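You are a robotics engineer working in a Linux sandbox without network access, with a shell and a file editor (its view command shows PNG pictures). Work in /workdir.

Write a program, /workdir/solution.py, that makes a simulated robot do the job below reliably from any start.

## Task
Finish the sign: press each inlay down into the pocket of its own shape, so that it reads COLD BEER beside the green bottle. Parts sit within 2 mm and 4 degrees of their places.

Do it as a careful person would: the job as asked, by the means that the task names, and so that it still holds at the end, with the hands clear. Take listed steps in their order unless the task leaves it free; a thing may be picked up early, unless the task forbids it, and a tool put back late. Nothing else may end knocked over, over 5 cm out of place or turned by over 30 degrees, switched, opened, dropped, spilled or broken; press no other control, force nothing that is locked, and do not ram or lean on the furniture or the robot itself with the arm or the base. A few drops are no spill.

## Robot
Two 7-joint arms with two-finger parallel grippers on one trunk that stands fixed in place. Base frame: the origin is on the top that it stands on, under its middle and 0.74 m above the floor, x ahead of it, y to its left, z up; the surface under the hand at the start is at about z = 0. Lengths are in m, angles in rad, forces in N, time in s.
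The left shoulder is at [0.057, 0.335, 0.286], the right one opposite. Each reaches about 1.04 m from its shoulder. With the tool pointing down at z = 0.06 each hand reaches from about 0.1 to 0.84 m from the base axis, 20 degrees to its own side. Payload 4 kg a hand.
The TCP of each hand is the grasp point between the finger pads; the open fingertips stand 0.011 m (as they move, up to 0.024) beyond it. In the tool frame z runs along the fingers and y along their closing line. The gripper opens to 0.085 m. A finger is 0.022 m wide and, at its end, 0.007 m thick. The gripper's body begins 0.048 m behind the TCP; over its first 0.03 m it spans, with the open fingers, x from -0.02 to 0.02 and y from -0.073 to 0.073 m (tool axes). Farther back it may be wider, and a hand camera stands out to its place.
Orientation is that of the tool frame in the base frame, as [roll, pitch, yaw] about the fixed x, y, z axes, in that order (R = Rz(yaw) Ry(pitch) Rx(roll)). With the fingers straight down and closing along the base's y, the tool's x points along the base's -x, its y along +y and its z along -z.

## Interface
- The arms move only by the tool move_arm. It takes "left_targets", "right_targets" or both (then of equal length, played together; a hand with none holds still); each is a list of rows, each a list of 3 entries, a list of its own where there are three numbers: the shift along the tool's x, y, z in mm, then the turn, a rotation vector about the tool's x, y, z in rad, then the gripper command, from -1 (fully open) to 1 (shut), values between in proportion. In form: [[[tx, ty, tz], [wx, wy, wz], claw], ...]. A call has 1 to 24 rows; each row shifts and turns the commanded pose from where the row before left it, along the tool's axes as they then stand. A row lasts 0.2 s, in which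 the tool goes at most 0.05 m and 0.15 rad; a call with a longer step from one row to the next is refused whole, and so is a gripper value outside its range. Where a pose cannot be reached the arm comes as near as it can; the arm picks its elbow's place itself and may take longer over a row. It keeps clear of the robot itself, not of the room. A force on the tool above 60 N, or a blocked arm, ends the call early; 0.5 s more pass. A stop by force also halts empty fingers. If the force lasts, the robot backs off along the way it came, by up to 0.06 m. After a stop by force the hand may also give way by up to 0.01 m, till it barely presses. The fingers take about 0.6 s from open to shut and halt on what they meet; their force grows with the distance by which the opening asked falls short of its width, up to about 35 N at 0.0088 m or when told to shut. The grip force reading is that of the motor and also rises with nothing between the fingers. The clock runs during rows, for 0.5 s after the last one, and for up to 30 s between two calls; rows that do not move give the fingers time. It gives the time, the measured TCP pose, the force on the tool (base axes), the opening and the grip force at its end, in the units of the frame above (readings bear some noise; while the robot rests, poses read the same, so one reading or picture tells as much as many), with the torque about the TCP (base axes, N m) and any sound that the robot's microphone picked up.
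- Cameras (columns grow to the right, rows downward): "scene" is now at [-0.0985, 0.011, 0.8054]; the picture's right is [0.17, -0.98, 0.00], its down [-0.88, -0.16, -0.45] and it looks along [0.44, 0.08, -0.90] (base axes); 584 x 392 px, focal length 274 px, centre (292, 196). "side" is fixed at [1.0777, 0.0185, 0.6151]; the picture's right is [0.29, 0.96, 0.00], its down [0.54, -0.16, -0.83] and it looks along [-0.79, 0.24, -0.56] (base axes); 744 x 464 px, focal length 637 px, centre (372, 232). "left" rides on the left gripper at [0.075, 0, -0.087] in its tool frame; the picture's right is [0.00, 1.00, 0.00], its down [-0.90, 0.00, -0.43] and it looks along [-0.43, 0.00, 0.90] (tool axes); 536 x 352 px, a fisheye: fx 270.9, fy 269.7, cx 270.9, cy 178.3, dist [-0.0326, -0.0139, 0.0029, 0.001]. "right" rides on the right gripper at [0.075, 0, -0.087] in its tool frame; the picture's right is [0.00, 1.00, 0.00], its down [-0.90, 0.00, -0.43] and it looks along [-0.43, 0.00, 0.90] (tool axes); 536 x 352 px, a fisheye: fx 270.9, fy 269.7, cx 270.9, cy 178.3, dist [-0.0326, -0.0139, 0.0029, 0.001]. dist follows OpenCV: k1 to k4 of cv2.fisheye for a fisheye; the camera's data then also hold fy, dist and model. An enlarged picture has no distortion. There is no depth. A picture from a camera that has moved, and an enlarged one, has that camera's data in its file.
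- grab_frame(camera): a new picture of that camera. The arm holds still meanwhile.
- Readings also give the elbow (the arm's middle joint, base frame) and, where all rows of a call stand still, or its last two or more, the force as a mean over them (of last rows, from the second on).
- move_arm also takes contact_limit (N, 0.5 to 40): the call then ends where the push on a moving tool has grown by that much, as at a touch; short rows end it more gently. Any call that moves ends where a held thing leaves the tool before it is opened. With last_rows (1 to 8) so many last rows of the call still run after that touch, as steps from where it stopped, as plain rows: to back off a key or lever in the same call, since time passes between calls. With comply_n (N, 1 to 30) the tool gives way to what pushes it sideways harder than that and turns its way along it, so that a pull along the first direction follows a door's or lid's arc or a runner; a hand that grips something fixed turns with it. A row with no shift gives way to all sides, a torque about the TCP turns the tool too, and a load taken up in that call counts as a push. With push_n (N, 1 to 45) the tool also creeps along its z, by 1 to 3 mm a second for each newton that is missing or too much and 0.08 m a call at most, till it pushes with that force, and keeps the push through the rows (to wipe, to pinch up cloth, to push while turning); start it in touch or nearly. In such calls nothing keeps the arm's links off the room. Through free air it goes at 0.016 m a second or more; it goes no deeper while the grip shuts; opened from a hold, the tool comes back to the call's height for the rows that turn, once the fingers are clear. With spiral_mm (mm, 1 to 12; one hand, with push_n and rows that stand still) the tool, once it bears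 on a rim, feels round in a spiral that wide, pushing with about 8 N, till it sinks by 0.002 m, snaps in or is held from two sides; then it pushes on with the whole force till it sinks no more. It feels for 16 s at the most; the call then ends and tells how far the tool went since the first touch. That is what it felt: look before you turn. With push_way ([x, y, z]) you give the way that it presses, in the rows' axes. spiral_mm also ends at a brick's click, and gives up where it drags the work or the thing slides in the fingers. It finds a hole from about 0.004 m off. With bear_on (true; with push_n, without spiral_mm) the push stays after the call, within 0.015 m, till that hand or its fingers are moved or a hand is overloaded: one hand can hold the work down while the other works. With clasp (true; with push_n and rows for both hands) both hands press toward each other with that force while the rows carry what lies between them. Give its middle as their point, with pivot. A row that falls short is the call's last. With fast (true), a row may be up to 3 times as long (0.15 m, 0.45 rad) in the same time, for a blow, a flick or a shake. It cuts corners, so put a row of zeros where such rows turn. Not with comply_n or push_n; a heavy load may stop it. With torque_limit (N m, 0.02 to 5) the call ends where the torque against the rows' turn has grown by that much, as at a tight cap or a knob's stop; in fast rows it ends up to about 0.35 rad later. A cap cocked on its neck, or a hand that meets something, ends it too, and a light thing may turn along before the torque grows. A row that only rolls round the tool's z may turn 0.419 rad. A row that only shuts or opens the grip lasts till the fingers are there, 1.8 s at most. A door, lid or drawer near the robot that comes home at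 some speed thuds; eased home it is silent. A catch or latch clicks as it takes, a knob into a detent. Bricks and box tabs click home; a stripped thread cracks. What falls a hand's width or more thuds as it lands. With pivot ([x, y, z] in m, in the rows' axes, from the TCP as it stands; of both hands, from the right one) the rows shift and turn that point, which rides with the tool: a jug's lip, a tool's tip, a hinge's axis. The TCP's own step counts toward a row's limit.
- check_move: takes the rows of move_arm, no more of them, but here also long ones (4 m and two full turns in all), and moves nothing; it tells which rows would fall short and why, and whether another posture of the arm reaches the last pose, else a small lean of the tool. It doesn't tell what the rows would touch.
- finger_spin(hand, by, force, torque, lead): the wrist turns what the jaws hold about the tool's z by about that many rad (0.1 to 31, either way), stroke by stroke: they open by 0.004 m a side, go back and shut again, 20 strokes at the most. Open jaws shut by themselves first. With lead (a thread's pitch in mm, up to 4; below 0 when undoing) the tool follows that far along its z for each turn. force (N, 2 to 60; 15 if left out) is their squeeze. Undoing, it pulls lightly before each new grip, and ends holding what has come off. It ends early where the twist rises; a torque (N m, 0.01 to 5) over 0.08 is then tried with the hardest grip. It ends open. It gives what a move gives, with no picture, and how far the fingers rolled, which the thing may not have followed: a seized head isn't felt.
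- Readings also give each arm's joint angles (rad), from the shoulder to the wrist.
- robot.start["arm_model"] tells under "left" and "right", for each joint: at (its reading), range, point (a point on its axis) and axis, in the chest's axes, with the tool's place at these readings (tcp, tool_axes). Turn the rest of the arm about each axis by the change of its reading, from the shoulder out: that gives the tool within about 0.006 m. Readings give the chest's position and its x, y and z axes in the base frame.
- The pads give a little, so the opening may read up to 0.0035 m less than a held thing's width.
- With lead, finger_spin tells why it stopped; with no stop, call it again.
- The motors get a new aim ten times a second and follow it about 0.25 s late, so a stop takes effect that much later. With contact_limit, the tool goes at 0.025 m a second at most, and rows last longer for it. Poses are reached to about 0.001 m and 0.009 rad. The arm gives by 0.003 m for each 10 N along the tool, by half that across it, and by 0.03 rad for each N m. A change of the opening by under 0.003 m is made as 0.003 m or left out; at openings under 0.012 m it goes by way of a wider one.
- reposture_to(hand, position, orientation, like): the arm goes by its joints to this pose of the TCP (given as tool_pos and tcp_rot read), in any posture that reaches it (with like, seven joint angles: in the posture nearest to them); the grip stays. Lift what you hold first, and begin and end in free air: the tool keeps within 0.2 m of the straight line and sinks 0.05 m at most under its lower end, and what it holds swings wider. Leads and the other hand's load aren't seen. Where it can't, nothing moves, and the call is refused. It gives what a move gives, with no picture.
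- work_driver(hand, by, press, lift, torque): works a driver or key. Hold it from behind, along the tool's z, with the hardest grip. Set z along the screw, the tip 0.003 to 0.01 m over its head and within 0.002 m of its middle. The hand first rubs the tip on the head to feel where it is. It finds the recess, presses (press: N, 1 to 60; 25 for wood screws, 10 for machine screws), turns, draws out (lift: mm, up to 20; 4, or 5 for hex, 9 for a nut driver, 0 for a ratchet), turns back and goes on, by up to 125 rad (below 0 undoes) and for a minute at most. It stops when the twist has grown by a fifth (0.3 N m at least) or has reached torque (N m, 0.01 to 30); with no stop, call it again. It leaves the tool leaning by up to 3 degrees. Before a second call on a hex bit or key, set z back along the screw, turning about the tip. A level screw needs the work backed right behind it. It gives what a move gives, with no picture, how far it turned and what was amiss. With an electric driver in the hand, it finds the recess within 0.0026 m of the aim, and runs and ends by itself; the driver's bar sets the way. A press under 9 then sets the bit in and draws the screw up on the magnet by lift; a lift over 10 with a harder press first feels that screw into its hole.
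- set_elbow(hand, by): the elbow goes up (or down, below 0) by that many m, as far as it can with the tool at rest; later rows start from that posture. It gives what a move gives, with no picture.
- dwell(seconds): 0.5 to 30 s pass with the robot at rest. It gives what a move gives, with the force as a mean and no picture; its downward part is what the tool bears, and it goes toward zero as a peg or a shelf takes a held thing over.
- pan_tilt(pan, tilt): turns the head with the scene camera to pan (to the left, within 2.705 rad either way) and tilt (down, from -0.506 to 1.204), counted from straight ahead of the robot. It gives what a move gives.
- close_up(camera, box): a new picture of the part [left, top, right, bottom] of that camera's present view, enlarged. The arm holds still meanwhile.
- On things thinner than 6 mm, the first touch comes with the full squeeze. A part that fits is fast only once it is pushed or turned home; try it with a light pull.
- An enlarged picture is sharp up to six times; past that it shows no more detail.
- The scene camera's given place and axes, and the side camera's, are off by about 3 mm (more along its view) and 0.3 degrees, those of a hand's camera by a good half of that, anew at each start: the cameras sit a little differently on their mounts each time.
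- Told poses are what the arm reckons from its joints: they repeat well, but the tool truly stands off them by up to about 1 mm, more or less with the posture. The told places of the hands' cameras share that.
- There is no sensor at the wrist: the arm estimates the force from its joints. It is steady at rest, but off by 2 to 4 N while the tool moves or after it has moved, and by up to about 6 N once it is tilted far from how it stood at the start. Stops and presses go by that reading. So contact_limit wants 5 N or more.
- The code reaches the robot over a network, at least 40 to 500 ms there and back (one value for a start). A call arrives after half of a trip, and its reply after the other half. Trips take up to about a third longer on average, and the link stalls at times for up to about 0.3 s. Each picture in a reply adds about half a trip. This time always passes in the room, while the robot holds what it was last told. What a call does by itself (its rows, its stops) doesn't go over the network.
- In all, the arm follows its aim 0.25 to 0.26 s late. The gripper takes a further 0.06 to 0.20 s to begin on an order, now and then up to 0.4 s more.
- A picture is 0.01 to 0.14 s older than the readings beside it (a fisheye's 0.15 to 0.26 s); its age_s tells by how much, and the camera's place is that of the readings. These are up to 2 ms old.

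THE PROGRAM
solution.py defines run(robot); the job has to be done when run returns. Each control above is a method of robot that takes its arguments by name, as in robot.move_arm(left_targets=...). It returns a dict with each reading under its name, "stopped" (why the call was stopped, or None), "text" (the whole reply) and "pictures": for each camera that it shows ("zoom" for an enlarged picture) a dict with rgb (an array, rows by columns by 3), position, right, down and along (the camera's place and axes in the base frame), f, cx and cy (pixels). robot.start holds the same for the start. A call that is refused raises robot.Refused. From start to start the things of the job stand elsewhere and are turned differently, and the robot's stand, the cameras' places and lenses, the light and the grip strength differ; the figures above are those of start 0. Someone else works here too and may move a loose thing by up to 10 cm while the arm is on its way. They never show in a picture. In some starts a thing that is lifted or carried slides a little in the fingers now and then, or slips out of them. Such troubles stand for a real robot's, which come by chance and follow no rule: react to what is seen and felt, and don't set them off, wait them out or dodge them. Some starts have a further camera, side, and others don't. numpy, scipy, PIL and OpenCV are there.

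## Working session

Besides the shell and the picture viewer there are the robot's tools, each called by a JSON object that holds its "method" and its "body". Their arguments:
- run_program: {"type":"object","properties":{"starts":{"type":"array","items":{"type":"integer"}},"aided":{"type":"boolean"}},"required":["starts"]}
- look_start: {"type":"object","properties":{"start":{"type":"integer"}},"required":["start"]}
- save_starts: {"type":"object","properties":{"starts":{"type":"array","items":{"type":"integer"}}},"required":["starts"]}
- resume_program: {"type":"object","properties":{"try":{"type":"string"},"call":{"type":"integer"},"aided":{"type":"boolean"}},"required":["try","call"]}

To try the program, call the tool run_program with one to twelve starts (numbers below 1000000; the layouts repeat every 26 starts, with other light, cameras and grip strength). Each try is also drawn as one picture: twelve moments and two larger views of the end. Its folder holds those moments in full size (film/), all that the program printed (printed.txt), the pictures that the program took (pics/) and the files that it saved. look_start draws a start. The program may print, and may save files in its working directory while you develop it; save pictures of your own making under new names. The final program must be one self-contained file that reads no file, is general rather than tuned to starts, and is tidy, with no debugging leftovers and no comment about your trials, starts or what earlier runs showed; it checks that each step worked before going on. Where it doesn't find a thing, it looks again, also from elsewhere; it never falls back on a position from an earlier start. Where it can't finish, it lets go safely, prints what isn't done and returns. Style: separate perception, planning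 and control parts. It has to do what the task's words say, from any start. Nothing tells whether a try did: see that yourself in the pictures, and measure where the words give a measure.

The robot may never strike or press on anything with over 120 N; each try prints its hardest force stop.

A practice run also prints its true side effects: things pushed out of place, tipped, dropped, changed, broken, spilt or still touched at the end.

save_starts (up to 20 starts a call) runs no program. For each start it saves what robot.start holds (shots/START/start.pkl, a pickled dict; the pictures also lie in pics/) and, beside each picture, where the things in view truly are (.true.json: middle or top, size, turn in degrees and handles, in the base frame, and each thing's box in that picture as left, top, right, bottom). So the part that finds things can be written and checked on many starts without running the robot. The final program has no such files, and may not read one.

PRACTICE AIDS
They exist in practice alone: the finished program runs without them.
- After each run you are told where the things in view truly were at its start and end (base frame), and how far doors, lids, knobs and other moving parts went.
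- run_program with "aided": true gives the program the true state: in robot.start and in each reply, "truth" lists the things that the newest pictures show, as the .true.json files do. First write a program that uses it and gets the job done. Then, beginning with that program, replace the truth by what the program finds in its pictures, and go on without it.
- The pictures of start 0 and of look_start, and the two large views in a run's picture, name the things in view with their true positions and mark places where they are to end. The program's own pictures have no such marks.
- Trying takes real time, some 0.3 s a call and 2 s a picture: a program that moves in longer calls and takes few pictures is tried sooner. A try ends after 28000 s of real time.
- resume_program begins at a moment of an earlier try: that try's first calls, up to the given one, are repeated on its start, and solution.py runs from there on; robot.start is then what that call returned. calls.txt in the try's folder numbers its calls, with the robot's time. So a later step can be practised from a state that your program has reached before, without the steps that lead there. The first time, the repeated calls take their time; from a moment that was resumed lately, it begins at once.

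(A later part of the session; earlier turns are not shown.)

{"method": "run_program", "body": {"starts": [208,209,210,211,212,213,214,215,216,217,218,219]}}

```text
start 208: the program ran to its end; ended at 412 s after 214 calls; force stops 0; side effects: none; picture: runs/038_start208/film.png
truly, at the start (base frame, m): letter-c inlay middle [0.441, 0.232, 0.009], turned 100.0 degrees; letter-o inlay middle [0.13, -0.121, 0.009], turned -149.0 degrees; letter-l inlay middle [0.52, 0.311, 0.009], turned 1.0 degrees; letter-d inlay middle [0.471, -0.124, 0.009], turned -55.0 degrees; letter-b inlay middle [0.443, 0.314, 0.009], turned -107.0 degrees; letter-e inlay middle [0.451, 0.065, 0.009], turned -164.0 degrees; letter-e inlay middle [0.434, 0.15, 0.009], turned 101.0 degrees; letter-r inlay middle [0.319, -0.094, 0.009], turned -93.0 degrees; bottle-shaped inlay middle [0.259, 0.317, 0.009], turned -91.0 degrees; sign board middle [0.285, 0.13, 0.009], turned 90.0 degrees
truly, at the end (base frame, m): letter-c inlay middle [0.248, 0.025, 0.021], turned 90.0 degrees; letter-o inlay middle [0.249, 0.077, 0.021], turned -90.0 degrees; letter-l inlay middle [0.248, 0.13, 0.021], turned 90.0 degrees; letter-d inlay middle [0.249, 0.182, 0.021], turned 90.0 degrees; letter-b inlay middle [0.32, 0.026, 0.021], turned 90.0 degrees; letter-e inlay middle [0.32, 0.129, 0.021], turned 90.0 degrees; letter-e inlay middle [0.321, 0.077, 0.021], turned 90.0 degrees; letter-r inlay middle [0.321, 0.181, 0.021], turned 90.0 degrees; bottle-shaped inlay middle [0.284, 0.236, 0.021], turned 90.0 degrees; handle hoop middle [0.185, -0.448, 0.041], turned 0.0 degrees
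All inlays are in their pockets.

start 209: the program ran to its end; ended at 347 s after 213 calls; force stops 0; side effects: none; picture: runs/038_start209/film.png
truly, at the start (base frame, m): letter-c inlay middle [0.455, 0.226, 0.009], turned 136.0 degrees; letter-o inlay middle [0.131, -0.109, 0.009], turned 78.0 degrees; letter-l inlay middle [0.388, 0.31, 0.009], turned 97.0 degrees; letter-d inlay middle [0.412, -0.048, 0.009], turned -128.0 degrees; letter-b inlay middle [0.271, 0.353, 0.009], turned -30.0 degrees; letter-e inlay middle [0.487, -0.019, 0.009], turned 161.0 degrees; letter-e inlay middle [0.433, 0.131, 0.009], turned -161.0 degrees; letter-r inlay middle [0.393, -0.199, 0.009], turned 12.0 degrees; bottle-shaped inlay middle [0.117, 0.216, 0.009], turned 52.0 degrees; sign board middle [0.285, 0.13, 0.009], turned 90.0 degrees
truly, at the end (base frame, m): letter-c inlay middle [0.249, 0.025, 0.021], turned 90.0 degrees; letter-o inlay middle [0.249, 0.077, 0.021], turned 90.0 degrees; letter-l inlay middle [0.249, 0.129, 0.021], turned 90.0 degrees; letter-d inlay middle [0.249, 0.182, 0.021], turned 90.0 degrees; letter-b inlay middle [0.321, 0.025, 0.021], turned 90.0 degrees; letter-e inlay middle [0.321, 0.077, 0.021], turned 90.0 degrees; letter-e inlay middle [0.321, 0.129, 0.021], turned 90.0 degrees; letter-r inlay middle [0.321, 0.181, 0.021], turned 90.0 degrees; bottle-shaped inlay middle [0.285, 0.236, 0.021], turned 90.0 degrees; handle hoop middle [0.185, -0.448, 0.041], turned 0.0 degrees
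All inlays are in their pockets.

start 210: the program ran to its end; ended at 380 s after 229 calls; force stops 0; side effects: none; picture: runs/038_start210/film.png
truly, at the start (base frame, m): letter-c inlay middle [0.443, 0.191, 0.009], turned -107.0 degrees; letter-o inlay middle [0.262, -0.132, 0.009], turned 15.0 degrees; letter-l inlay middle [0.466, 0.3, 0.009], turned -110.0 degrees; letter-d inlay middle [0.427, 0.033, 0.009], turned -167.0 degrees; letter-b inlay middle [0.337, 0.327, 0.009], turned 160.0 degrees; letter-e inlay middle [0.504, 0.056, 0.009], turned 11.0 degrees; letter-e inlay middle [0.424, 0.116, 0.009], turned 117.0 degrees; letter-r inlay middle [0.425, -0.06, 0.009], turned -59.0 degrees; bottle-shaped inlay middle [0.156, 0.283, 0.009], turned 164.0 degrees; sign board middle [0.285, 0.13, 0.009], turned 90.0 degrees
truly, at the end (base frame, m): letter-c inlay middle [0.249, 0.026, 0.021], turned 90.0 degrees; letter-o inlay middle [0.249, 0.079, 0.021], turned 90.0 degrees; letter-l inlay middle [0.248, 0.13, 0.021], turned 90.0 degrees; letter-d inlay middle [0.249, 0.183, 0.021], turned 90.0 degrees; letter-b inlay middle [0.321, 0.026, 0.021], turned 90.0 degrees; letter-e inlay middle [0.321, 0.078, 0.021], turned 90.0 degrees; letter-e inlay middle [0.321, 0.13, 0.021], turned 90.0 degrees; letter-r inlay middle [0.321, 0.183, 0.021], turned 90.0 degrees; bottle-shaped inlay middle [0.285, 0.236, 0.021], turned 90.0 degrees; handle hoop middle [0.185, -0.448, 0.041], turned 0.0 degrees
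the O is not in the fingers
All inlays are in their pockets.

start 211: the program ran to its end; ended at 353 s after 206 calls; force stops 0; side effects: none; picture: runs/038_start211/film.png
truly, at the start (base frame, m): letter-c inlay middle [0.5, 0.126, 0.009], turned -158.0 degrees; letter-o inlay middle [0.149, 0.011, 0.009], turned -99.0 degrees; letter-l inlay middle [0.426, 0.295, 0.009], turned 15.0 degrees; letter-d inlay middle [0.464, -0.138, 0.009], turned -6.0 degrees; letter-b inlay middle [0.355, 0.324, 0.009], turned -120.0 degrees; letter-e inlay middle [0.44, -0.03, 0.009], turned -55.0 degrees; letter-e inlay middle [0.422, 0.111, 0.009], turned -156.0 degrees; letter-r inlay middle [0.357, -0.149, 0.009], turned -161.0 degrees; bottle-shaped inlay middle [0.06, 0.212, 0.009], turned -122.0 degrees; sign board middle [0.285, 0.13, 0.009], turned 90.0 degrees
truly, at the end (base frame, m): letter-c inlay middle [0.25, 0.026, 0.021], turned 90.0 degrees; letter-o inlay middle [0.25, 0.078, 0.021], turned -90.0 degrees; letter-l inlay middle [0.25, 0.13, 0.021], turned 90.0 degrees; letter-d inlay middle [0.25, 0.181, 0.021], turned 90.0 degrees; letter-b inlay middle [0.321, 0.026, 0.021], turned 90.0 degrees; letter-e inlay middle [0.322, 0.078, 0.021], turned 90.0 degrees; letter-e inlay middle [0.322, 0.129, 0.021], turned 90.0 degrees; letter-r inlay middle [0.322, 0.181, 0.021], turned 90.0 degrees; bottle-shaped inlay middle [0.286, 0.236, 0.021], turned 90.0 degrees; handle hoop middle [0.185, -0.448, 0.041], turned 0.0 degrees
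All inlays are in their pockets.

start 212: the program ran to its end; ended at 385 s after 202 calls; force stops 0; side effects: none; picture: runs/038_start212/film.png
truly, at the start (base frame, m): letter-c inlay middle [0.515, 0.211, 0.009], turned -28.0 degrees; letter-o inlay middle [0.153, -0.047, 0.009], turned -78.0 degrees; letter-l inlay middle [0.473, 0.335, 0.009], turned 153.0 degrees; letter-d inlay middle [0.384, -0.172, 0.009], turned -41.0 degrees; letter-b inlay middle [0.377, 0.346, 0.009], turned 91.0 degrees; letter-e inlay middle [0.421, 0.038, 0.009], turned 109.0 degrees; letter-e inlay middle [0.407, 0.16, 0.009], turned 13.0 degrees; letter-r inlay middle [0.338, -0.072, 0.009], turned 29.0 degrees; bottle-shaped inlay middle [0.249, 0.343, 0.009], turned -43.0 degrees; sign board middle [0.285, 0.13, 0.009], turned 90.0 degrees
truly, at the end (base frame, m): letter-c inlay middle [0.249, 0.027, 0.021], turned 90.0 degrees; letter-o inlay middle [0.249, 0.079, 0.021], turned -90.0 degrees; letter-l inlay middle [0.249, 0.131, 0.021], turned 90.0 degrees; letter-d inlay middle [0.248, 0.183, 0.021], turned 90.0 degrees; letter-b inlay middle [0.32, 0.027, 0.021], turned 90.0 degrees; letter-e inlay middle [0.321, 0.131, 0.021], turned 90.0 degrees; letter-e inlay middle [0.321, 0.079, 0.021], turned 90.0 degrees; letter-r inlay middle [0.321, 0.183, 0.021], turned 90.0 degrees; bottle-shaped inlay middle [0.284, 0.237, 0.021], turned 90.0 degrees; handle hoop middle [0.185, -0.448, 0.041], turned 0.0 degrees
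All inlays are in their pockets.

start 213: the program ran to its end; ended at 408 s after 221 calls; force stops 0; side effects: none; picture: runs/038_start213/film.png
truly, at the start (base frame, m): letter-c inlay middle [0.502, 0.231, 0.009], turned -65.0 degrees; letter-o inlay middle [0.207, -0.138, 0.009], turned -15.0 degrees; letter-l inlay middle [0.498, 0.318, 0.009], turned 41.0 degrees; letter-d inlay middle [0.424, -0.032, 0.009], turned 35.0 degrees; letter-b inlay middle [0.412, 0.277, 0.009], turned -158.0 degrees; letter-e inlay middle [0.415, 0.119, 0.009], turned 133.0 degrees; letter-e inlay middle [0.43, 0.196, 0.009], turned -31.0 degrees; letter-r inlay middle [0.336, -0.062, 0.009], turned -159.0 degrees; bottle-shaped inlay middle [0.115, 0.213, 0.009], turned -108.0 degrees; sign board middle [0.285, 0.13, 0.009], turned 90.0 degrees
truly, at the end (base frame, m): letter-c inlay middle [0.249, 0.026, 0.021], turned 90.0 degrees; letter-o inlay middle [0.249, 0.078, 0.021], turned -90.0 degrees; letter-l inlay middle [0.249, 0.13, 0.021], turned 90.0 degrees; letter-d inlay middle [0.249, 0.182, 0.021], turned 90.0 degrees; letter-b inlay middle [0.32, 0.026, 0.021], turned 90.0 degrees; letter-e inlay middle [0.321, 0.078, 0.021], turned 90.0 degrees; letter-e inlay middle [0.321, 0.13, 0.021], turned 90.0 degrees; letter-r inlay middle [0.321, 0.182, 0.021], turned 90.0 degrees; bottle-shaped inlay middle [0.285, 0.236, 0.021], turned 90.0 degrees; handle hoop middle [0.185, -0.448, 0.041], turned 0.0 degrees
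the left arm did not arrive (stopped in row 13 (left hand): the held thing left the tool; the commanded pose is now the measured one)
All inlays are in their pockets.

start 214: the program ran to its end; ended at 362 s after 206 calls; force stops 0; side effects: none; picture: runs/038_start214/film.png
truly, at the start (base frame, m): letter-c inlay middle [0.472, 0.215, 0.009], turned -58.0 degrees; letter-o inlay middle [0.113, -0.041, 0.009], turned 38.0 degrees; letter-l inlay middle [0.477, 0.324, 0.009], turned -123.0 degrees; letter-d inlay middle [0.45, -0.037, 0.009], turned -58.0 degrees; letter-b inlay middle [0.37, 0.342, 0.009], turned 46.0 degrees; letter-e inlay middle [0.419, 0.041, 0.009], turned -170.0 degrees; letter-e inlay middle [0.452, 0.111, 0.009], turned 104.0 degrees; letter-r inlay middle [0.26, -0.058, 0.009], turned 89.0 degrees; bottle-shaped inlay middle [0.191, 0.349, 0.009], turned 85.0 degrees; sign board middle [0.285, 0.13, 0.009], turned 90.0 degrees
truly, at the end (base frame, m): letter-c inlay middle [0.249, 0.025, 0.021], turned 90.0 degrees; letter-o inlay middle [0.25, 0.078, 0.021], turned 90.0 degrees; letter-l inlay middle [0.249, 0.13, 0.021], turned 90.0 degrees; letter-d inlay middle [0.249, 0.181, 0.021], turned 90.0 degrees; letter-b inlay middle [0.321, 0.026, 0.021], turned 90.0 degrees; letter-e inlay middle [0.321, 0.078, 0.021], turned 90.0 degrees; letter-e inlay middle [0.321, 0.13, 0.021], turned 90.0 degrees; letter-r inlay middle [0.321, 0.182, 0.021], turned 90.0 degrees; bottle-shaped inlay middle [0.286, 0.236, 0.021], turned 90.0 degrees; handle hoop middle [0.185, -0.448, 0.041], turned 0.0 degrees
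All inlays are in their pockets.

start 215: the program ran to its end; ended at 369 s after 225 calls; force stops 0; side effects: none; picture: runs/038_start215/film.png
truly, at the start (base frame, m): letter-c inlay middle [0.41, 0.154, 0.009], turned 104.0 degrees; letter-o inlay middle [0.122, 0.06, 0.009], turned -83.0 degrees; letter-l inlay middle [0.449, 0.269, 0.009], turned 137.0 degrees; letter-d inlay middle [0.338, -0.143, 0.009], turned 166.0 degrees; letter-b inlay middle [0.37, 0.347, 0.009], turned -124.0 degrees; letter-e inlay middle [0.302, -0.065, 0.009], turned -176.0 degrees; letter-e inlay middle [0.484, 0.18, 0.009], turned 136.0 degrees; letter-r inlay middle [0.175, -0.156, 0.009], turned 74.0 degrees; bottle-shaped inlay middle [0.236, 0.326, 0.009], turned 105.0 degrees; sign board middle [0.285, 0.13, 0.009], turned 90.0 degrees
truly, at the end (base frame, m): letter-c inlay middle [0.248, 0.026, 0.021], turned 90.0 degrees; letter-o inlay middle [0.249, 0.078, 0.021], turned -90.0 degrees; letter-l inlay middle [0.249, 0.13, 0.021], turned 90.0 degrees; letter-d inlay middle [0.249, 0.182, 0.021], turned 90.0 degrees; letter-b inlay middle [0.321, 0.026, 0.021], turned 90.0 degrees; letter-e inlay middle [0.321, 0.078, 0.021], turned 90.0 degrees; letter-e inlay middle [0.32, 0.129, 0.021], turned 90.0 degrees; letter-r inlay middle [0.321, 0.181, 0.021], turned 90.0 degrees; bottle-shaped inlay middle [0.284, 0.236, 0.021], turned 90.0 degrees; handle hoop middle [0.185, -0.448, 0.041], turned 0.0 degrees
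the L is not where it was seen
the right arm did not arrive (stopped in row 3 (right hand): the held thing left the tool; the commanded pose is now the measured one)
All inlays are in their pockets.

start 216: the program ran to its end; ended at 366 s after 210 calls; force stops 0; side effects: none; picture: runs/038_start216/film.png
truly, at the start (base frame, m): letter-c inlay middle [0.486, 0.219, 0.009], turned -75.0 degrees; letter-o inlay middle [0.197, -0.079, 0.009], turned -75.0 degrees; letter-l inlay middle [0.489, 0.34, 0.009], turned 26.0 degrees; letter-d inlay middle [0.464, -0.15, 0.009], turned -58.0 degrees; letter-b inlay middle [0.405, 0.273, 0.009], turned -7.0 degrees; letter-e inlay middle [0.429, -0.013, 0.009], turned -90.0 degrees; letter-e inlay middle [0.423, 0.077, 0.009], turned 35.0 degrees; letter-r inlay middle [0.332, -0.131, 0.009], turned 9.0 degrees; bottle-shaped inlay middle [0.104, 0.196, 0.009], turned 91.0 degrees; sign board middle [0.285, 0.13, 0.009], turned 90.0 degrees
truly, at the end (base frame, m): letter-c inlay middle [0.25, 0.026, 0.021], turned 90.0 degrees; letter-o inlay middle [0.25, 0.078, 0.021], turned -90.0 degrees; letter-l inlay middle [0.249, 0.131, 0.021], turned 90.0 degrees; letter-d inlay middle [0.25, 0.182, 0.021], turned 90.0 degrees; letter-b inlay middle [0.322, 0.026, 0.021], turned 90.0 degrees; letter-e inlay middle [0.322, 0.13, 0.021], turned 90.0 degrees; letter-e inlay middle [0.321, 0.078, 0.021], turned 90.0 degrees; letter-r inlay middle [0.322, 0.182, 0.021], turned 90.0 degrees; bottle-shaped inlay middle [0.286, 0.237, 0.021], turned 90.0 degrees; handle hoop middle [0.185, -0.448, 0.041], turned 0.0 degrees
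All inlays are in their pockets.

start 217: the program ran to its end; ended at 402 s after 202 calls; force stops 0; side effects: none; picture: runs/038_start217/film.png
truly, at the start (base frame, m): letter-c inlay middle [0.467, 0.251, 0.009], turned 71.0 degrees; letter-o inlay middle [0.125, -0.1, 0.009], turned 51.0 degrees; letter-l inlay middle [0.458, 0.36, 0.009], turned 97.0 degrees; letter-d inlay middle [0.476, -0.128, 0.009], turned -145.0 degrees; letter-b inlay middle [0.362, 0.347, 0.009], turned -62.0 degrees; letter-e inlay middle [0.478, 0.028, 0.009], turned 157.0 degrees; letter-e inlay middle [0.421, 0.164, 0.009], turned -51.0 degrees; letter-r inlay middle [0.361, -0.102, 0.009], turned -20.0 degrees; bottle-shaped inlay middle [0.24, 0.32, 0.009], turned 99.0 degrees; sign board middle [0.285, 0.13, 0.009], turned 90.0 degrees
truly, at the end (base frame, m): letter-c inlay middle [0.249, 0.025, 0.021], turned 90.0 degrees; letter-o inlay middle [0.249, 0.078, 0.021], turned 90.0 degrees; letter-l inlay middle [0.249, 0.13, 0.021], turned 90.0 degrees; letter-d inlay middle [0.249, 0.181, 0.021], turned 90.0 degrees; letter-b inlay middle [0.321, 0.026, 0.021], turned 89.0 degrees; letter-e inlay middle [0.321, 0.13, 0.021], turned 90.0 degrees; letter-e inlay middle [0.321, 0.078, 0.021], turned 90.0 degrees; letter-r inlay middle [0.321, 0.182, 0.021], turned 90.0 degrees; bottle-shaped inlay middle [0.286, 0.236, 0.021], turned 90.0 degrees; handle hoop middle [0.185, -0.448, 0.041], turned 0.0 degrees
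All inlays are in their pockets.

start 218: the program ran to its end; ended at 416 s after 217 calls; force stops 0; side effects: none; picture: runs/038_start218/film.png
truly, at the start (base frame, m): letter-c inlay middle [0.423, 0.25, 0.009], turned -130.0 degrees; letter-o inlay middle [0.146, 0.047, 0.009], turned 43.0 degrees; letter-l inlay middle [0.44, 0.352, 0.009], turned -152.0 degrees; letter-d inlay middle [0.48, -0.087, 0.009], turned 149.0 degrees; letter-b inlay middle [0.319, 0.346, 0.009], turned -178.0 degrees; letter-e inlay middle [0.416, 0.106, 0.009], turned 84.0 degrees; letter-e inlay middle [0.41, -0.043, 0.009], turned 90.0 degrees; letter-r inlay middle [0.305, -0.11, 0.009], turned 170.0 degrees; bottle-shaped inlay middle [0.218, 0.361, 0.009], turned 46.0 degrees; sign board middle [0.285, 0.13, 0.009], turned 90.0 degrees
truly, at the end (base frame, m): letter-c inlay middle [0.248, 0.026, 0.021], turned 90.0 degrees; letter-o inlay middle [0.249, 0.078, 0.021], turned 90.0 degrees; letter-l inlay middle [0.249, 0.13, 0.021], turned 90.0 degrees; letter-d inlay middle [0.249, 0.182, 0.021], turned 90.0 degrees; letter-b inlay middle [0.321, 0.026, 0.021], turned 89.0 degrees; letter-e inlay middle [0.321, 0.077, 0.021], turned 90.0 degrees; letter-e inlay middle [0.321, 0.13, 0.021], turned 90.0 degrees; letter-r inlay middle [0.321, 0.182, 0.021], turned 90.0 degrees; bottle-shaped inlay middle [0.285, 0.235, 0.021], turned 90.0 degrees; handle hoop middle [0.185, -0.448, 0.041], turned 0.0 degrees
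the E is not where it was seen
All inlays are in their pockets.

start 219: the program ran to its end; ended at 342 s after 208 calls; force stops 0; side effects: none; picture: runs/038_start219/film.png
truly, at the start (base frame, m): letter-c inlay middle [0.51, 0.197, 0.009], turned -138.0 degrees; letter-o inlay middle [0.308, -0.132, 0.009], turned 67.0 degrees; letter-l inlay middle [0.431, 0.346, 0.009], turned 139.0 degrees; letter-d inlay middle [0.448, -0.157, 0.009], turned 155.0 degrees; letter-b inlay middle [0.426, 0.269, 0.009], turned 57.0 degrees; letter-e inlay middle [0.468, 0.035, 0.009], turned 113.0 degrees; letter-e inlay middle [0.469, 0.115, 0.009], turned -24.0 degrees; letter-r inlay middle [0.401, -0.066, 0.009], turned 14.0 degrees; bottle-shaped inlay middle [0.251, 0.349, 0.009], turned 90.0 degrees; sign board middle [0.285, 0.13, 0.009], turned 90.0 degrees
truly, at the end (base frame, m): letter-c inlay middle [0.249, 0.026, 0.021], turned 90.0 degrees; letter-o inlay middle [0.249, 0.078, 0.021], turned 90.0 degrees; letter-l inlay middle [0.249, 0.13, 0.021], turned 90.0 degrees; letter-d inlay middle [0.249, 0.182, 0.021], turned 90.0 degrees; letter-b inlay middle [0.321, 0.026, 0.021], turned 90.0 degrees; letter-e inlay middle [0.321, 0.078, 0.021], turned 90.0 degrees; letter-e inlay middle [0.321, 0.13, 0.021], turned 90.0 degrees; letter-r inlay middle [0.321, 0.182, 0.021], turned 90.0 degrees; bottle-shaped inlay middle [0.286, 0.236, 0.021], turned 90.0 degrees; handle hoop middle [0.185, -0.448, 0.041], turned 0.0 degrees
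All inlays are in their pockets.
```

View /workdir/runs/038_start215/film.png

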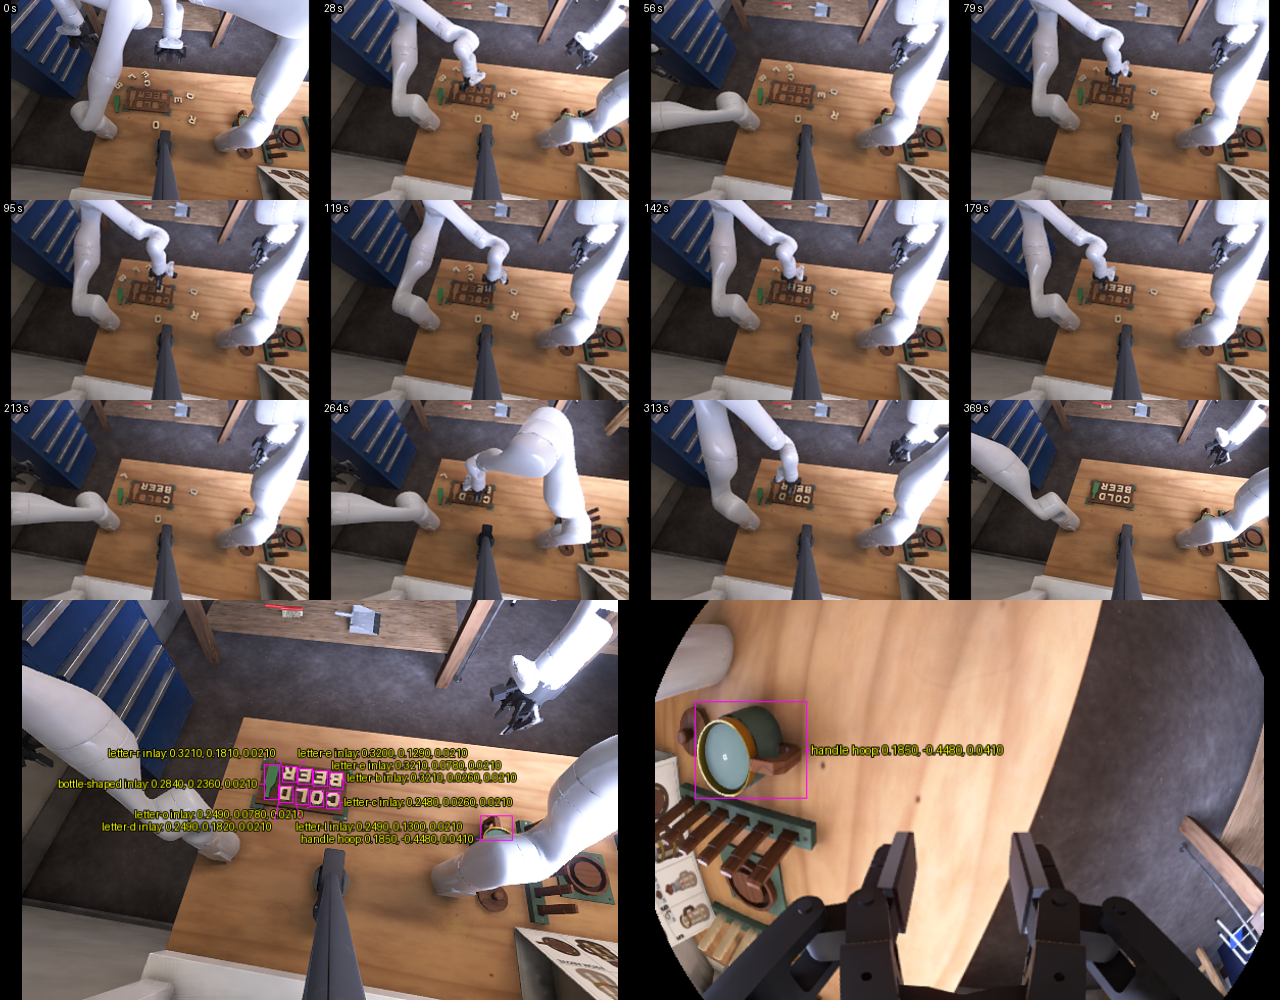

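{"method": "run_program", "body": {"starts": [220,221,222,223,224,225,226,227,228,229,230,231]}}

```text
start 220: the program ran to its end; ended at 369 s after 200 calls; force stops 0; side effects: none; picture: runs/039_start220/film.png
truly, at the start (base frame, m): letter-c inlay middle [0.434, 0.178, 0.009], turned 32.0 degrees; letter-o inlay middle [0.191, -0.067, 0.009], turned 67.0 degrees; letter-l inlay middle [0.497, 0.354, 0.009], turned -148.0 degrees; letter-d inlay middle [0.426, -0.016, 0.009], turned -8.0 degrees; letter-b inlay middle [0.308, 0.341, 0.009], turned 176.0 degrees; letter-e inlay middle [0.504, -0.041, 0.009], turned 20.0 degrees; letter-e inlay middle [0.45, 0.071, 0.009], turned -15.0 degrees; letter-r inlay middle [0.335, -0.18, 0.009], turned -42.0 degrees; bottle-shaped inlay middle [0.17, 0.258, 0.009], turned -3.0 degrees; sign board middle [0.285, 0.13, 0.009], turned 90.0 degrees
truly, at the end (base frame, m): letter-c inlay middle [0.249, 0.025, 0.021], turned 91.0 degrees; letter-o inlay middle [0.249, 0.077, 0.021], turned 91.0 degrees; letter-l inlay middle [0.249, 0.129, 0.021], turned 90.0 degrees; letter-d inlay middle [0.249, 0.181, 0.021], turned 90.0 degrees; letter-b inlay middle [0.321, 0.025, 0.021], turned 90.0 degrees; letter-e inlay middle [0.321, 0.129, 0.021], turned 90.0 degrees; letter-e inlay middle [0.321, 0.078, 0.021], turned 90.0 degrees; letter-r inlay middle [0.321, 0.181, 0.021], turned 90.0 degrees; bottle-shaped inlay middle [0.285, 0.236, 0.021], turned 90.0 degrees; handle hoop middle [0.185, -0.448, 0.041], turned 0.0 degrees
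All inlays are in their pockets.

start 221: the program ran to its end; ended at 328 s after 202 calls; force stops 0; side effects: none; picture: runs/039_start221/film.png
truly, at the start (base frame, m): letter-c inlay middle [0.414, 0.272, 0.009], turned 24.0 degrees; letter-o inlay middle [0.122, -0.033, 0.009], turned 102.0 degrees; letter-l inlay middle [0.488, 0.246, 0.009], turned 31.0 degrees; letter-d inlay middle [0.332, -0.119, 0.009], turned -162.0 degrees; letter-b inlay middle [0.298, 0.338, 0.009], turned 66.0 degrees; letter-e inlay middle [0.408, 0.047, 0.009], turned -89.0 degrees; letter-e inlay middle [0.454, 0.156, 0.009], turned -161.0 degrees; letter-r inlay middle [0.48, -0.109, 0.009], turned 51.0 degrees; bottle-shaped inlay middle [0.155, 0.132, 0.009], turned 16.0 degrees; sign board middle [0.285, 0.13, 0.009], turned 90.0 degrees
truly, at the end (base frame, m): letter-c inlay middle [0.25, 0.026, 0.021], turned 90.0 degrees; letter-o inlay middle [0.249, 0.079, 0.021], turned 90.0 degrees; letter-l inlay middle [0.25, 0.13, 0.021], turned 90.0 degrees; letter-d inlay middle [0.25, 0.182, 0.021], turned 90.0 degrees; letter-b inlay middle [0.322, 0.027, 0.021], turned 90.0 degrees; letter-e inlay middle [0.321, 0.078, 0.021], turned 90.0 degrees; letter-e inlay middle [0.322, 0.131, 0.021], turned 90.0 degrees; letter-r inlay middle [0.321, 0.182, 0.021], turned 90.0 degrees; bottle-shaped inlay middle [0.285, 0.237, 0.021], turned 90.0 degrees; handle hoop middle [0.185, -0.448, 0.041], turned 0.0 degrees
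All inlays are in their pockets.

start 222: the program ran to its end; ended at 639 s after 308 calls; force stops 0; side effects: sg c0 on the floor; picture: runs/039_start222/film.png
truly, at the start (base frame, m): letter-c inlay middle [0.509, 0.219, 0.009], turned 167.0 degrees; letter-o inlay middle [0.184, -0.113, 0.009], turned -64.0 degrees; letter-l inlay middle [0.501, 0.311, 0.009], turned -42.0 degrees; letter-d inlay middle [0.342, -0.143, 0.009], turned 24.0 degrees; letter-b inlay middle [0.4, 0.331, 0.009], turned 33.0 degrees; letter-e inlay middle [0.457, -0.029, 0.009], turned 61.0 degrees; letter-e inlay middle [0.448, 0.054, 0.009], turned -151.0 degrees; letter-r inlay middle [0.378, -0.067, 0.009], turned 20.0 degrees; bottle-shaped inlay middle [0.249, 0.34, 0.009], turned -131.0 degrees; sign board middle [0.285, 0.13, 0.009], turned 90.0 degrees
truly, at the end (base frame, m): letter-c inlay middle [0.228, 0.675, -0.731], turned 165.0 degrees; letter-o inlay middle [0.249, 0.078, 0.021], turned -90.0 degrees; letter-l inlay middle [0.249, 0.13, 0.021], turned 90.0 degrees; letter-d inlay middle [0.249, 0.182, 0.021], turned 90.0 degrees; letter-b inlay middle [0.321, 0.026, 0.021], turned 90.0 degrees; letter-e inlay middle [0.321, 0.077, 0.021], turned 90.0 degrees; letter-e inlay middle [0.321, 0.13, 0.021], turned 90.0 degrees; letter-r inlay middle [0.322, 0.182, 0.021], turned 90.0 degrees; bottle-shaped inlay middle [0.285, 0.236, 0.021], turned 90.0 degrees; handle hoop middle [0.185, -0.448, 0.041], turned 0.0 degrees
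the O is not where it was seen
Not done: C

start 223: the program ran to its end; ended at 489 s after 231 calls; force stops 0; side effects: none; picture: runs/039_start223/film.png
truly, at the start (base frame, m): letter-c inlay middle [0.468, 0.225, 0.009], turned -46.0 degrees; letter-o inlay middle [0.212, -0.116, 0.009], turned 3.0 degrees; letter-l inlay middle [0.467, 0.346, 0.009], turned -2.0 degrees; letter-d inlay middle [0.429, -0.127, 0.009], turned -72.0 degrees; letter-b inlay middle [0.367, 0.345, 0.009], turned -159.0 degrees; letter-e inlay middle [0.43, 0.008, 0.009], turned 24.0 degrees; letter-e inlay middle [0.446, 0.079, 0.009], turned 89.0 degrees; letter-r inlay middle [0.31, -0.199, 0.009], turned 123.0 degrees; bottle-shaped inlay middle [0.164, 0.163, 0.009], turned -177.0 degrees; sign board middle [0.285, 0.13, 0.009], turned 90.0 degrees
truly, at the end (base frame, m): letter-c inlay middle [0.249, 0.026, 0.021], turned 90.0 degrees; letter-o inlay middle [0.249, 0.077, 0.021], turned 90.0 degrees; letter-l inlay middle [0.249, 0.129, 0.021], turned 90.0 degrees; letter-d inlay middle [0.249, 0.181, 0.021], turned 90.0 degrees; letter-b inlay middle [0.321, 0.026, 0.021], turned 91.0 degrees; letter-e inlay middle [0.321, 0.129, 0.021], turned 90.0 degrees; letter-e inlay middle [0.321, 0.077, 0.021], turned 90.0 degrees; letter-r inlay middle [0.321, 0.182, 0.021], turned 90.0 degrees; bottle-shaped inlay middle [0.285, 0.236, 0.021], turned 90.0 degrees; handle hoop middle [0.185, -0.448, 0.041], turned 0.0 degrees
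the left arm did not arrive (stopped in row 13 (left hand): the held thing left the tool; the commanded pose is now the measured one)
the bottle is not where it was seen
All inlays are in their pockets.

start 224: the program ran to its end; ended at 384 s after 210 calls; force stops 0; side effects: none; picture: runs/039_start224/film.png
truly, at the start (base frame, m): letter-c inlay middle [0.467, 0.312, 0.009], turned 96.0 degrees; letter-o inlay middle [0.154, -0.103, 0.009], turned -54.0 degrees; letter-l inlay middle [0.479, 0.213, 0.009], turned -168.0 degrees; letter-d inlay middle [0.452, -0.127, 0.009], turned -146.0 degrees; letter-b inlay middle [0.381, 0.349, 0.009], turned 161.0 degrees; letter-e inlay middle [0.422, -0.039, 0.009], turned -164.0 degrees; letter-e inlay middle [0.431, 0.033, 0.009], turned 60.0 degrees; letter-r inlay middle [0.366, -0.135, 0.009], turned -125.0 degrees; bottle-shaped inlay middle [0.205, 0.342, 0.009], turned -55.0 degrees; sign board middle [0.285, 0.13, 0.009], turned 90.0 degrees
truly, at the end (base frame, m): letter-c inlay middle [0.25, 0.025, 0.021], turned 90.0 degrees; letter-o inlay middle [0.249, 0.077, 0.021], turned -90.0 degrees; letter-l inlay middle [0.249, 0.129, 0.021], turned 90.0 degrees; letter-d inlay middle [0.249, 0.181, 0.021], turned 91.0 degrees; letter-b inlay middle [0.321, 0.026, 0.021], turned 90.0 degrees; letter-e inlay middle [0.321, 0.13, 0.021], turned 90.0 degrees; letter-e inlay middle [0.321, 0.077, 0.021], turned 90.0 degrees; letter-r inlay middle [0.321, 0.182, 0.021], turned 90.0 degrees; bottle-shaped inlay middle [0.285, 0.236, 0.021], turned 90.0 degrees; handle hoop middle [0.185, -0.448, 0.041], turned 0.0 degrees
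All inlays are in their pockets.

start 225: the program ran to its end; ended at 364 s after 208 calls; force stops 0; side effects: none; picture: runs/039_start225/film.png
truly, at the start (base frame, m): letter-c inlay middle [0.488, 0.153, 0.009], turned 93.0 degrees; letter-o inlay middle [0.383, -0.106, 0.009], turned 93.0 degrees; letter-l inlay middle [0.432, 0.277, 0.009], turned 57.0 degrees; letter-d inlay middle [0.384, -0.204, 0.009], turned 34.0 degrees; letter-b inlay middle [0.308, 0.332, 0.009], turned -177.0 degrees; letter-e inlay middle [0.45, 0.053, 0.009], turned 119.0 degrees; letter-e inlay middle [0.413, 0.192, 0.009], turned 117.0 degrees; letter-r inlay middle [0.448, -0.039, 0.009], turned -42.0 degrees; bottle-shaped inlay middle [0.113, 0.224, 0.009], turned 85.0 degrees; sign board middle [0.285, 0.13, 0.009], turned 90.0 degrees
truly, at the end (base frame, m): letter-c inlay middle [0.249, 0.026, 0.021], turned 90.0 degrees; letter-o inlay middle [0.249, 0.078, 0.021], turned 90.0 degrees; letter-l inlay middle [0.25, 0.129, 0.021], turned 90.0 degrees; letter-d inlay middle [0.25, 0.182, 0.021], turned 90.0 degrees; letter-b inlay middle [0.321, 0.025, 0.021], turned 90.0 degrees; letter-e inlay middle [0.321, 0.13, 0.021], turned 90.0 degrees; letter-e inlay middle [0.321, 0.078, 0.021], turned 90.0 degrees; letter-r inlay middle [0.321, 0.181, 0.021], turned 90.0 degrees; bottle-shaped inlay middle [0.286, 0.236, 0.021], turned 90.0 degrees; handle hoop middle [0.185, -0.448, 0.041], turned 0.0 degrees
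All inlays are in their pockets.

start 226: the program ran to its end; ended at 352 s after 205 calls; force stops 0; side effects: none; picture: runs/039_start226/film.png
truly, at the start (base frame, m): letter-c inlay middle [0.484, 0.288, 0.009], turned -30.0 degrees; letter-o inlay middle [0.289, -0.15, 0.009], turned -42.0 degrees; letter-l inlay middle [0.401, 0.362, 0.009], turned -67.0 degrees; letter-d inlay middle [0.501, -0.11, 0.009], turned 5.0 degrees; letter-b inlay middle [0.288, 0.357, 0.009], turned -169.0 degrees; letter-e inlay middle [0.411, 0.075, 0.009], turned -166.0 degrees; letter-e inlay middle [0.465, 0.205, 0.009], turned 149.0 degrees; letter-r inlay middle [0.428, -0.025, 0.009], turned 150.0 degrees; bottle-shaped inlay middle [0.152, 0.189, 0.009], turned 165.0 degrees; sign board middle [0.285, 0.13, 0.009], turned 90.0 degrees
truly, at the end (base frame, m): letter-c inlay middle [0.25, 0.025, 0.021], turned 90.0 degrees; letter-o inlay middle [0.25, 0.077, 0.021], turned -90.0 degrees; letter-l inlay middle [0.249, 0.129, 0.021], turned 90.0 degrees; letter-d inlay middle [0.25, 0.181, 0.021], turned 90.0 degrees; letter-b inlay middle [0.321, 0.025, 0.021], turned 89.0 degrees; letter-e inlay middle [0.322, 0.13, 0.021], turned 90.0 degrees; letter-e inlay middle [0.321, 0.077, 0.021], turned 90.0 degrees; letter-r inlay middle [0.321, 0.181, 0.021], turned 90.0 degrees; bottle-shaped inlay middle [0.285, 0.236, 0.021], turned 90.0 degrees; handle hoop middle [0.185, -0.448, 0.041], turned 0.0 degrees
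All inlays are in their pockets.

start 227: the program ran to its end; ended at 378 s after 211 calls; force stops 0; side effects: none; picture: runs/039_start227/film.png
truly, at the start (base frame, m): letter-c inlay middle [0.447, 0.209, 0.009], turned -9.0 degrees; letter-o inlay middle [0.237, -0.077, 0.009], turned 130.0 degrees; letter-l inlay middle [0.438, 0.31, 0.009], turned 144.0 degrees; letter-d inlay middle [0.402, -0.139, 0.009], turned 9.0 degrees; letter-b inlay middle [0.287, 0.344, 0.009], turned 157.0 degrees; letter-e inlay middle [0.409, 0.06, 0.009], turned -178.0 degrees; letter-e inlay middle [0.437, 0.134, 0.009], turned 116.0 degrees; letter-r inlay middle [0.42, -0.031, 0.009], turned 53.0 degrees; bottle-shaped inlay middle [0.13, 0.216, 0.009], turned -150.0 degrees; sign board middle [0.285, 0.13, 0.009], turned 90.0 degrees
truly, at the end (base frame, m): letter-c inlay middle [0.248, 0.027, 0.021], turned 90.0 degrees; letter-o inlay middle [0.249, 0.078, 0.021], turned 90.0 degrees; letter-l inlay middle [0.249, 0.131, 0.021], turned 90.0 degrees; letter-d inlay middle [0.249, 0.183, 0.021], turned 90.0 degrees; letter-b inlay middle [0.321, 0.026, 0.021], turned 90.0 degrees; letter-e inlay middle [0.321, 0.13, 0.021], turned 90.0 degrees; letter-e inlay middle [0.32, 0.078, 0.021], turned 90.0 degrees; letter-r inlay middle [0.32, 0.182, 0.021], turned 90.0 degrees; bottle-shaped inlay middle [0.285, 0.237, 0.021], turned 90.0 degrees; handle hoop middle [0.185, -0.448, 0.041], turned 0.0 degrees
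All inlays are in their pockets.

start 228: the program ran to its end; ended at 342 s after 209 calls; force stops 0; side effects: none; picture: runs/039_start228/film.png
truly, at the start (base frame, m): letter-c inlay middle [0.412, 0.218, 0.009], turned 13.0 degrees; letter-o inlay middle [0.216, -0.082, 0.009], turned 160.0 degrees; letter-l inlay middle [0.495, 0.268, 0.009], turned -65.0 degrees; letter-d inlay middle [0.416, 0.022, 0.009], turned -151.0 degrees; letter-b inlay middle [0.351, 0.33, 0.009], turned 93.0 degrees; letter-e inlay middle [0.416, 0.117, 0.009], turned 138.0 degrees; letter-e inlay middle [0.497, 0.141, 0.009], turned 46.0 degrees; letter-r inlay middle [0.365, -0.071, 0.009], turned 54.0 degrees; bottle-shaped inlay middle [0.234, 0.327, 0.009], turned 92.0 degrees; sign board middle [0.285, 0.13, 0.009], turned 90.0 degrees
truly, at the end (base frame, m): letter-c inlay middle [0.249, 0.026, 0.021], turned 90.0 degrees; letter-o inlay middle [0.249, 0.077, 0.021], turned 90.0 degrees; letter-l inlay middle [0.249, 0.13, 0.021], turned 90.0 degrees; letter-d inlay middle [0.25, 0.182, 0.021], turned 90.0 degrees; letter-b inlay middle [0.321, 0.026, 0.021], turned 90.0 degrees; letter-e inlay middle [0.322, 0.077, 0.021], turned 90.0 degrees; letter-e inlay middle [0.322, 0.13, 0.021], turned 90.0 degrees; letter-r inlay middle [0.322, 0.182, 0.021], turned 90.0 degrees; bottle-shaped inlay middle [0.285, 0.236, 0.021], turned 90.0 degrees; handle hoop middle [0.185, -0.448, 0.041], turned 0.0 degrees
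the E is not in the fingers
All inlays are in their pockets.

start 229: the program ran to its end; ended at 403 s after 230 calls; force stops 0; side effects: none; picture: runs/039_start229/film.png
truly, at the start (base frame, m): letter-c inlay middle [0.516, 0.154, 0.009], turned 61.0 degrees; letter-o inlay middle [0.215, -0.196, 0.009], turned -171.0 degrees; letter-l inlay middle [0.506, 0.289, 0.009], turned 0.0 degrees; letter-d inlay middle [0.416, 0.067, 0.009], turned -97.0 degrees; letter-b inlay middle [0.413, 0.219, 0.009], turned 142.0 degrees; letter-e inlay middle [0.475, 0.002, 0.009], turned 10.0 degrees; letter-e inlay middle [0.439, 0.129, 0.009], turned 103.0 degrees; letter-r inlay middle [0.269, -0.1, 0.009], turned 178.0 degrees; bottle-shaped inlay middle [0.279, 0.329, 0.009], turned -85.0 degrees; sign board middle [0.285, 0.13, 0.009], turned 90.0 degrees
truly, at the end (base frame, m): letter-c inlay middle [0.249, 0.026, 0.021], turned 90.0 degrees; letter-o inlay middle [0.25, 0.078, 0.021], turned -90.0 degrees; letter-l inlay middle [0.25, 0.13, 0.021], turned 90.0 degrees; letter-d inlay middle [0.249, 0.182, 0.021], turned 90.0 degrees; letter-b inlay middle [0.321, 0.026, 0.021], turned 90.0 degrees; letter-e inlay middle [0.321, 0.13, 0.021], turned 90.0 degrees; letter-e inlay middle [0.322, 0.078, 0.021], turned 90.0 degrees; letter-r inlay middle [0.322, 0.182, 0.021], turned 90.0 degrees; bottle-shaped inlay middle [0.286, 0.237, 0.021], turned 90.0 degrees; handle hoop middle [0.185, -0.448, 0.041], turned 0.0 degrees
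the left arm did not arrive (stopped in row 14 (left hand): the held thing left the tool; the commanded pose is now the measured one)
the O is not in the fingers
All inlays are in their pockets.

start 230: the program ran to its end; ended at 411 s after 226 calls; force stops 0; side effects: none; picture: runs/039_start230/film.png
truly, at the start (base frame, m): letter-c inlay middle [0.35, 0.172, 0.009], turned -178.0 degrees; letter-o inlay middle [0.095, -0.028, 0.009], turned -34.0 degrees; letter-l inlay middle [0.421, 0.345, 0.009], turned 146.0 degrees; letter-d inlay middle [0.412, -0.07, 0.009], turned -11.0 degrees; letter-b inlay middle [0.306, 0.324, 0.009], turned -27.0 degrees; letter-e inlay middle [0.397, 0.067, 0.009], turned -65.0 degrees; letter-e inlay middle [0.425, 0.179, 0.009], turned -101.0 degrees; letter-r inlay middle [0.307, -0.08, 0.009], turned -133.0 degrees; bottle-shaped inlay middle [0.06, 0.21, 0.009], turned 80.0 degrees; sign board middle [0.235, 0.13, 0.009], turned 90.0 degrees
truly, at the end (base frame, m): letter-c inlay middle [0.199, 0.026, 0.021], turned 91.0 degrees; letter-o inlay middle [0.199, 0.078, 0.021], turned -90.0 degrees; letter-l inlay middle [0.199, 0.131, 0.021], turned 90.0 degrees; letter-d inlay middle [0.199, 0.183, 0.021], turned 90.0 degrees; letter-b inlay middle [0.271, 0.026, 0.021], turned 90.0 degrees; letter-e inlay middle [0.271, 0.13, 0.021], turned 90.0 degrees; letter-e inlay middle [0.271, 0.079, 0.021], turned 90.0 degrees; letter-r inlay middle [0.271, 0.182, 0.021], turned 90.0 degrees; bottle-shaped inlay middle [0.234, 0.237, 0.021], turned 90.0 degrees; handle hoop middle [0.135, -0.448, 0.041], turned 0.0 degrees
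the right arm did not arrive (it fell short)
All inlays are in their pockets.

start 231: the program ran to its end; ended at 441 s after 203 calls; force stops 0; side effects: none; picture: runs/039_start231/film.png
truly, at the start (base frame, m): letter-c inlay middle [0.5, 0.21, 0.009], turned 103.0 degrees; letter-o inlay middle [0.16, -0.166, 0.009], turned -92.0 degrees; letter-l inlay middle [0.46, 0.3, 0.009], turned -49.0 degrees; letter-d inlay middle [0.402, -0.171, 0.009], turned -66.0 degrees; letter-b inlay middle [0.353, 0.323, 0.009], turned -152.0 degrees; letter-e inlay middle [0.44, 0.04, 0.009], turned 52.0 degrees; letter-e inlay middle [0.431, 0.139, 0.009], turned -179.0 degrees; letter-r inlay middle [0.154, -0.027, 0.009], turned -180.0 degrees; bottle-shaped inlay middle [0.214, 0.318, 0.009], turned 91.0 degrees; sign board middle [0.285, 0.13, 0.009], turned 90.0 degrees
truly, at the end (base frame, m): letter-c inlay middle [0.249, 0.025, 0.021], turned 90.0 degrees; letter-o inlay middle [0.249, 0.078, 0.021], turned 90.0 degrees; letter-l inlay middle [0.249, 0.129, 0.021], turned 90.0 degrees; letter-d inlay middle [0.249, 0.182, 0.021], turned 90.0 degrees; letter-b inlay middle [0.32, 0.026, 0.021], turned 90.0 degrees; letter-e inlay middle [0.32, 0.077, 0.021], turned 90.0 degrees; letter-e inlay middle [0.321, 0.129, 0.021], turned 90.0 degrees; letter-r inlay middle [0.321, 0.182, 0.021], turned 90.0 degrees; bottle-shaped inlay middle [0.285, 0.236, 0.021], turned 90.0 degrees; handle hoop middle [0.185, -0.448, 0.041], turned 0.0 degrees
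All inlays are in their pockets.
```

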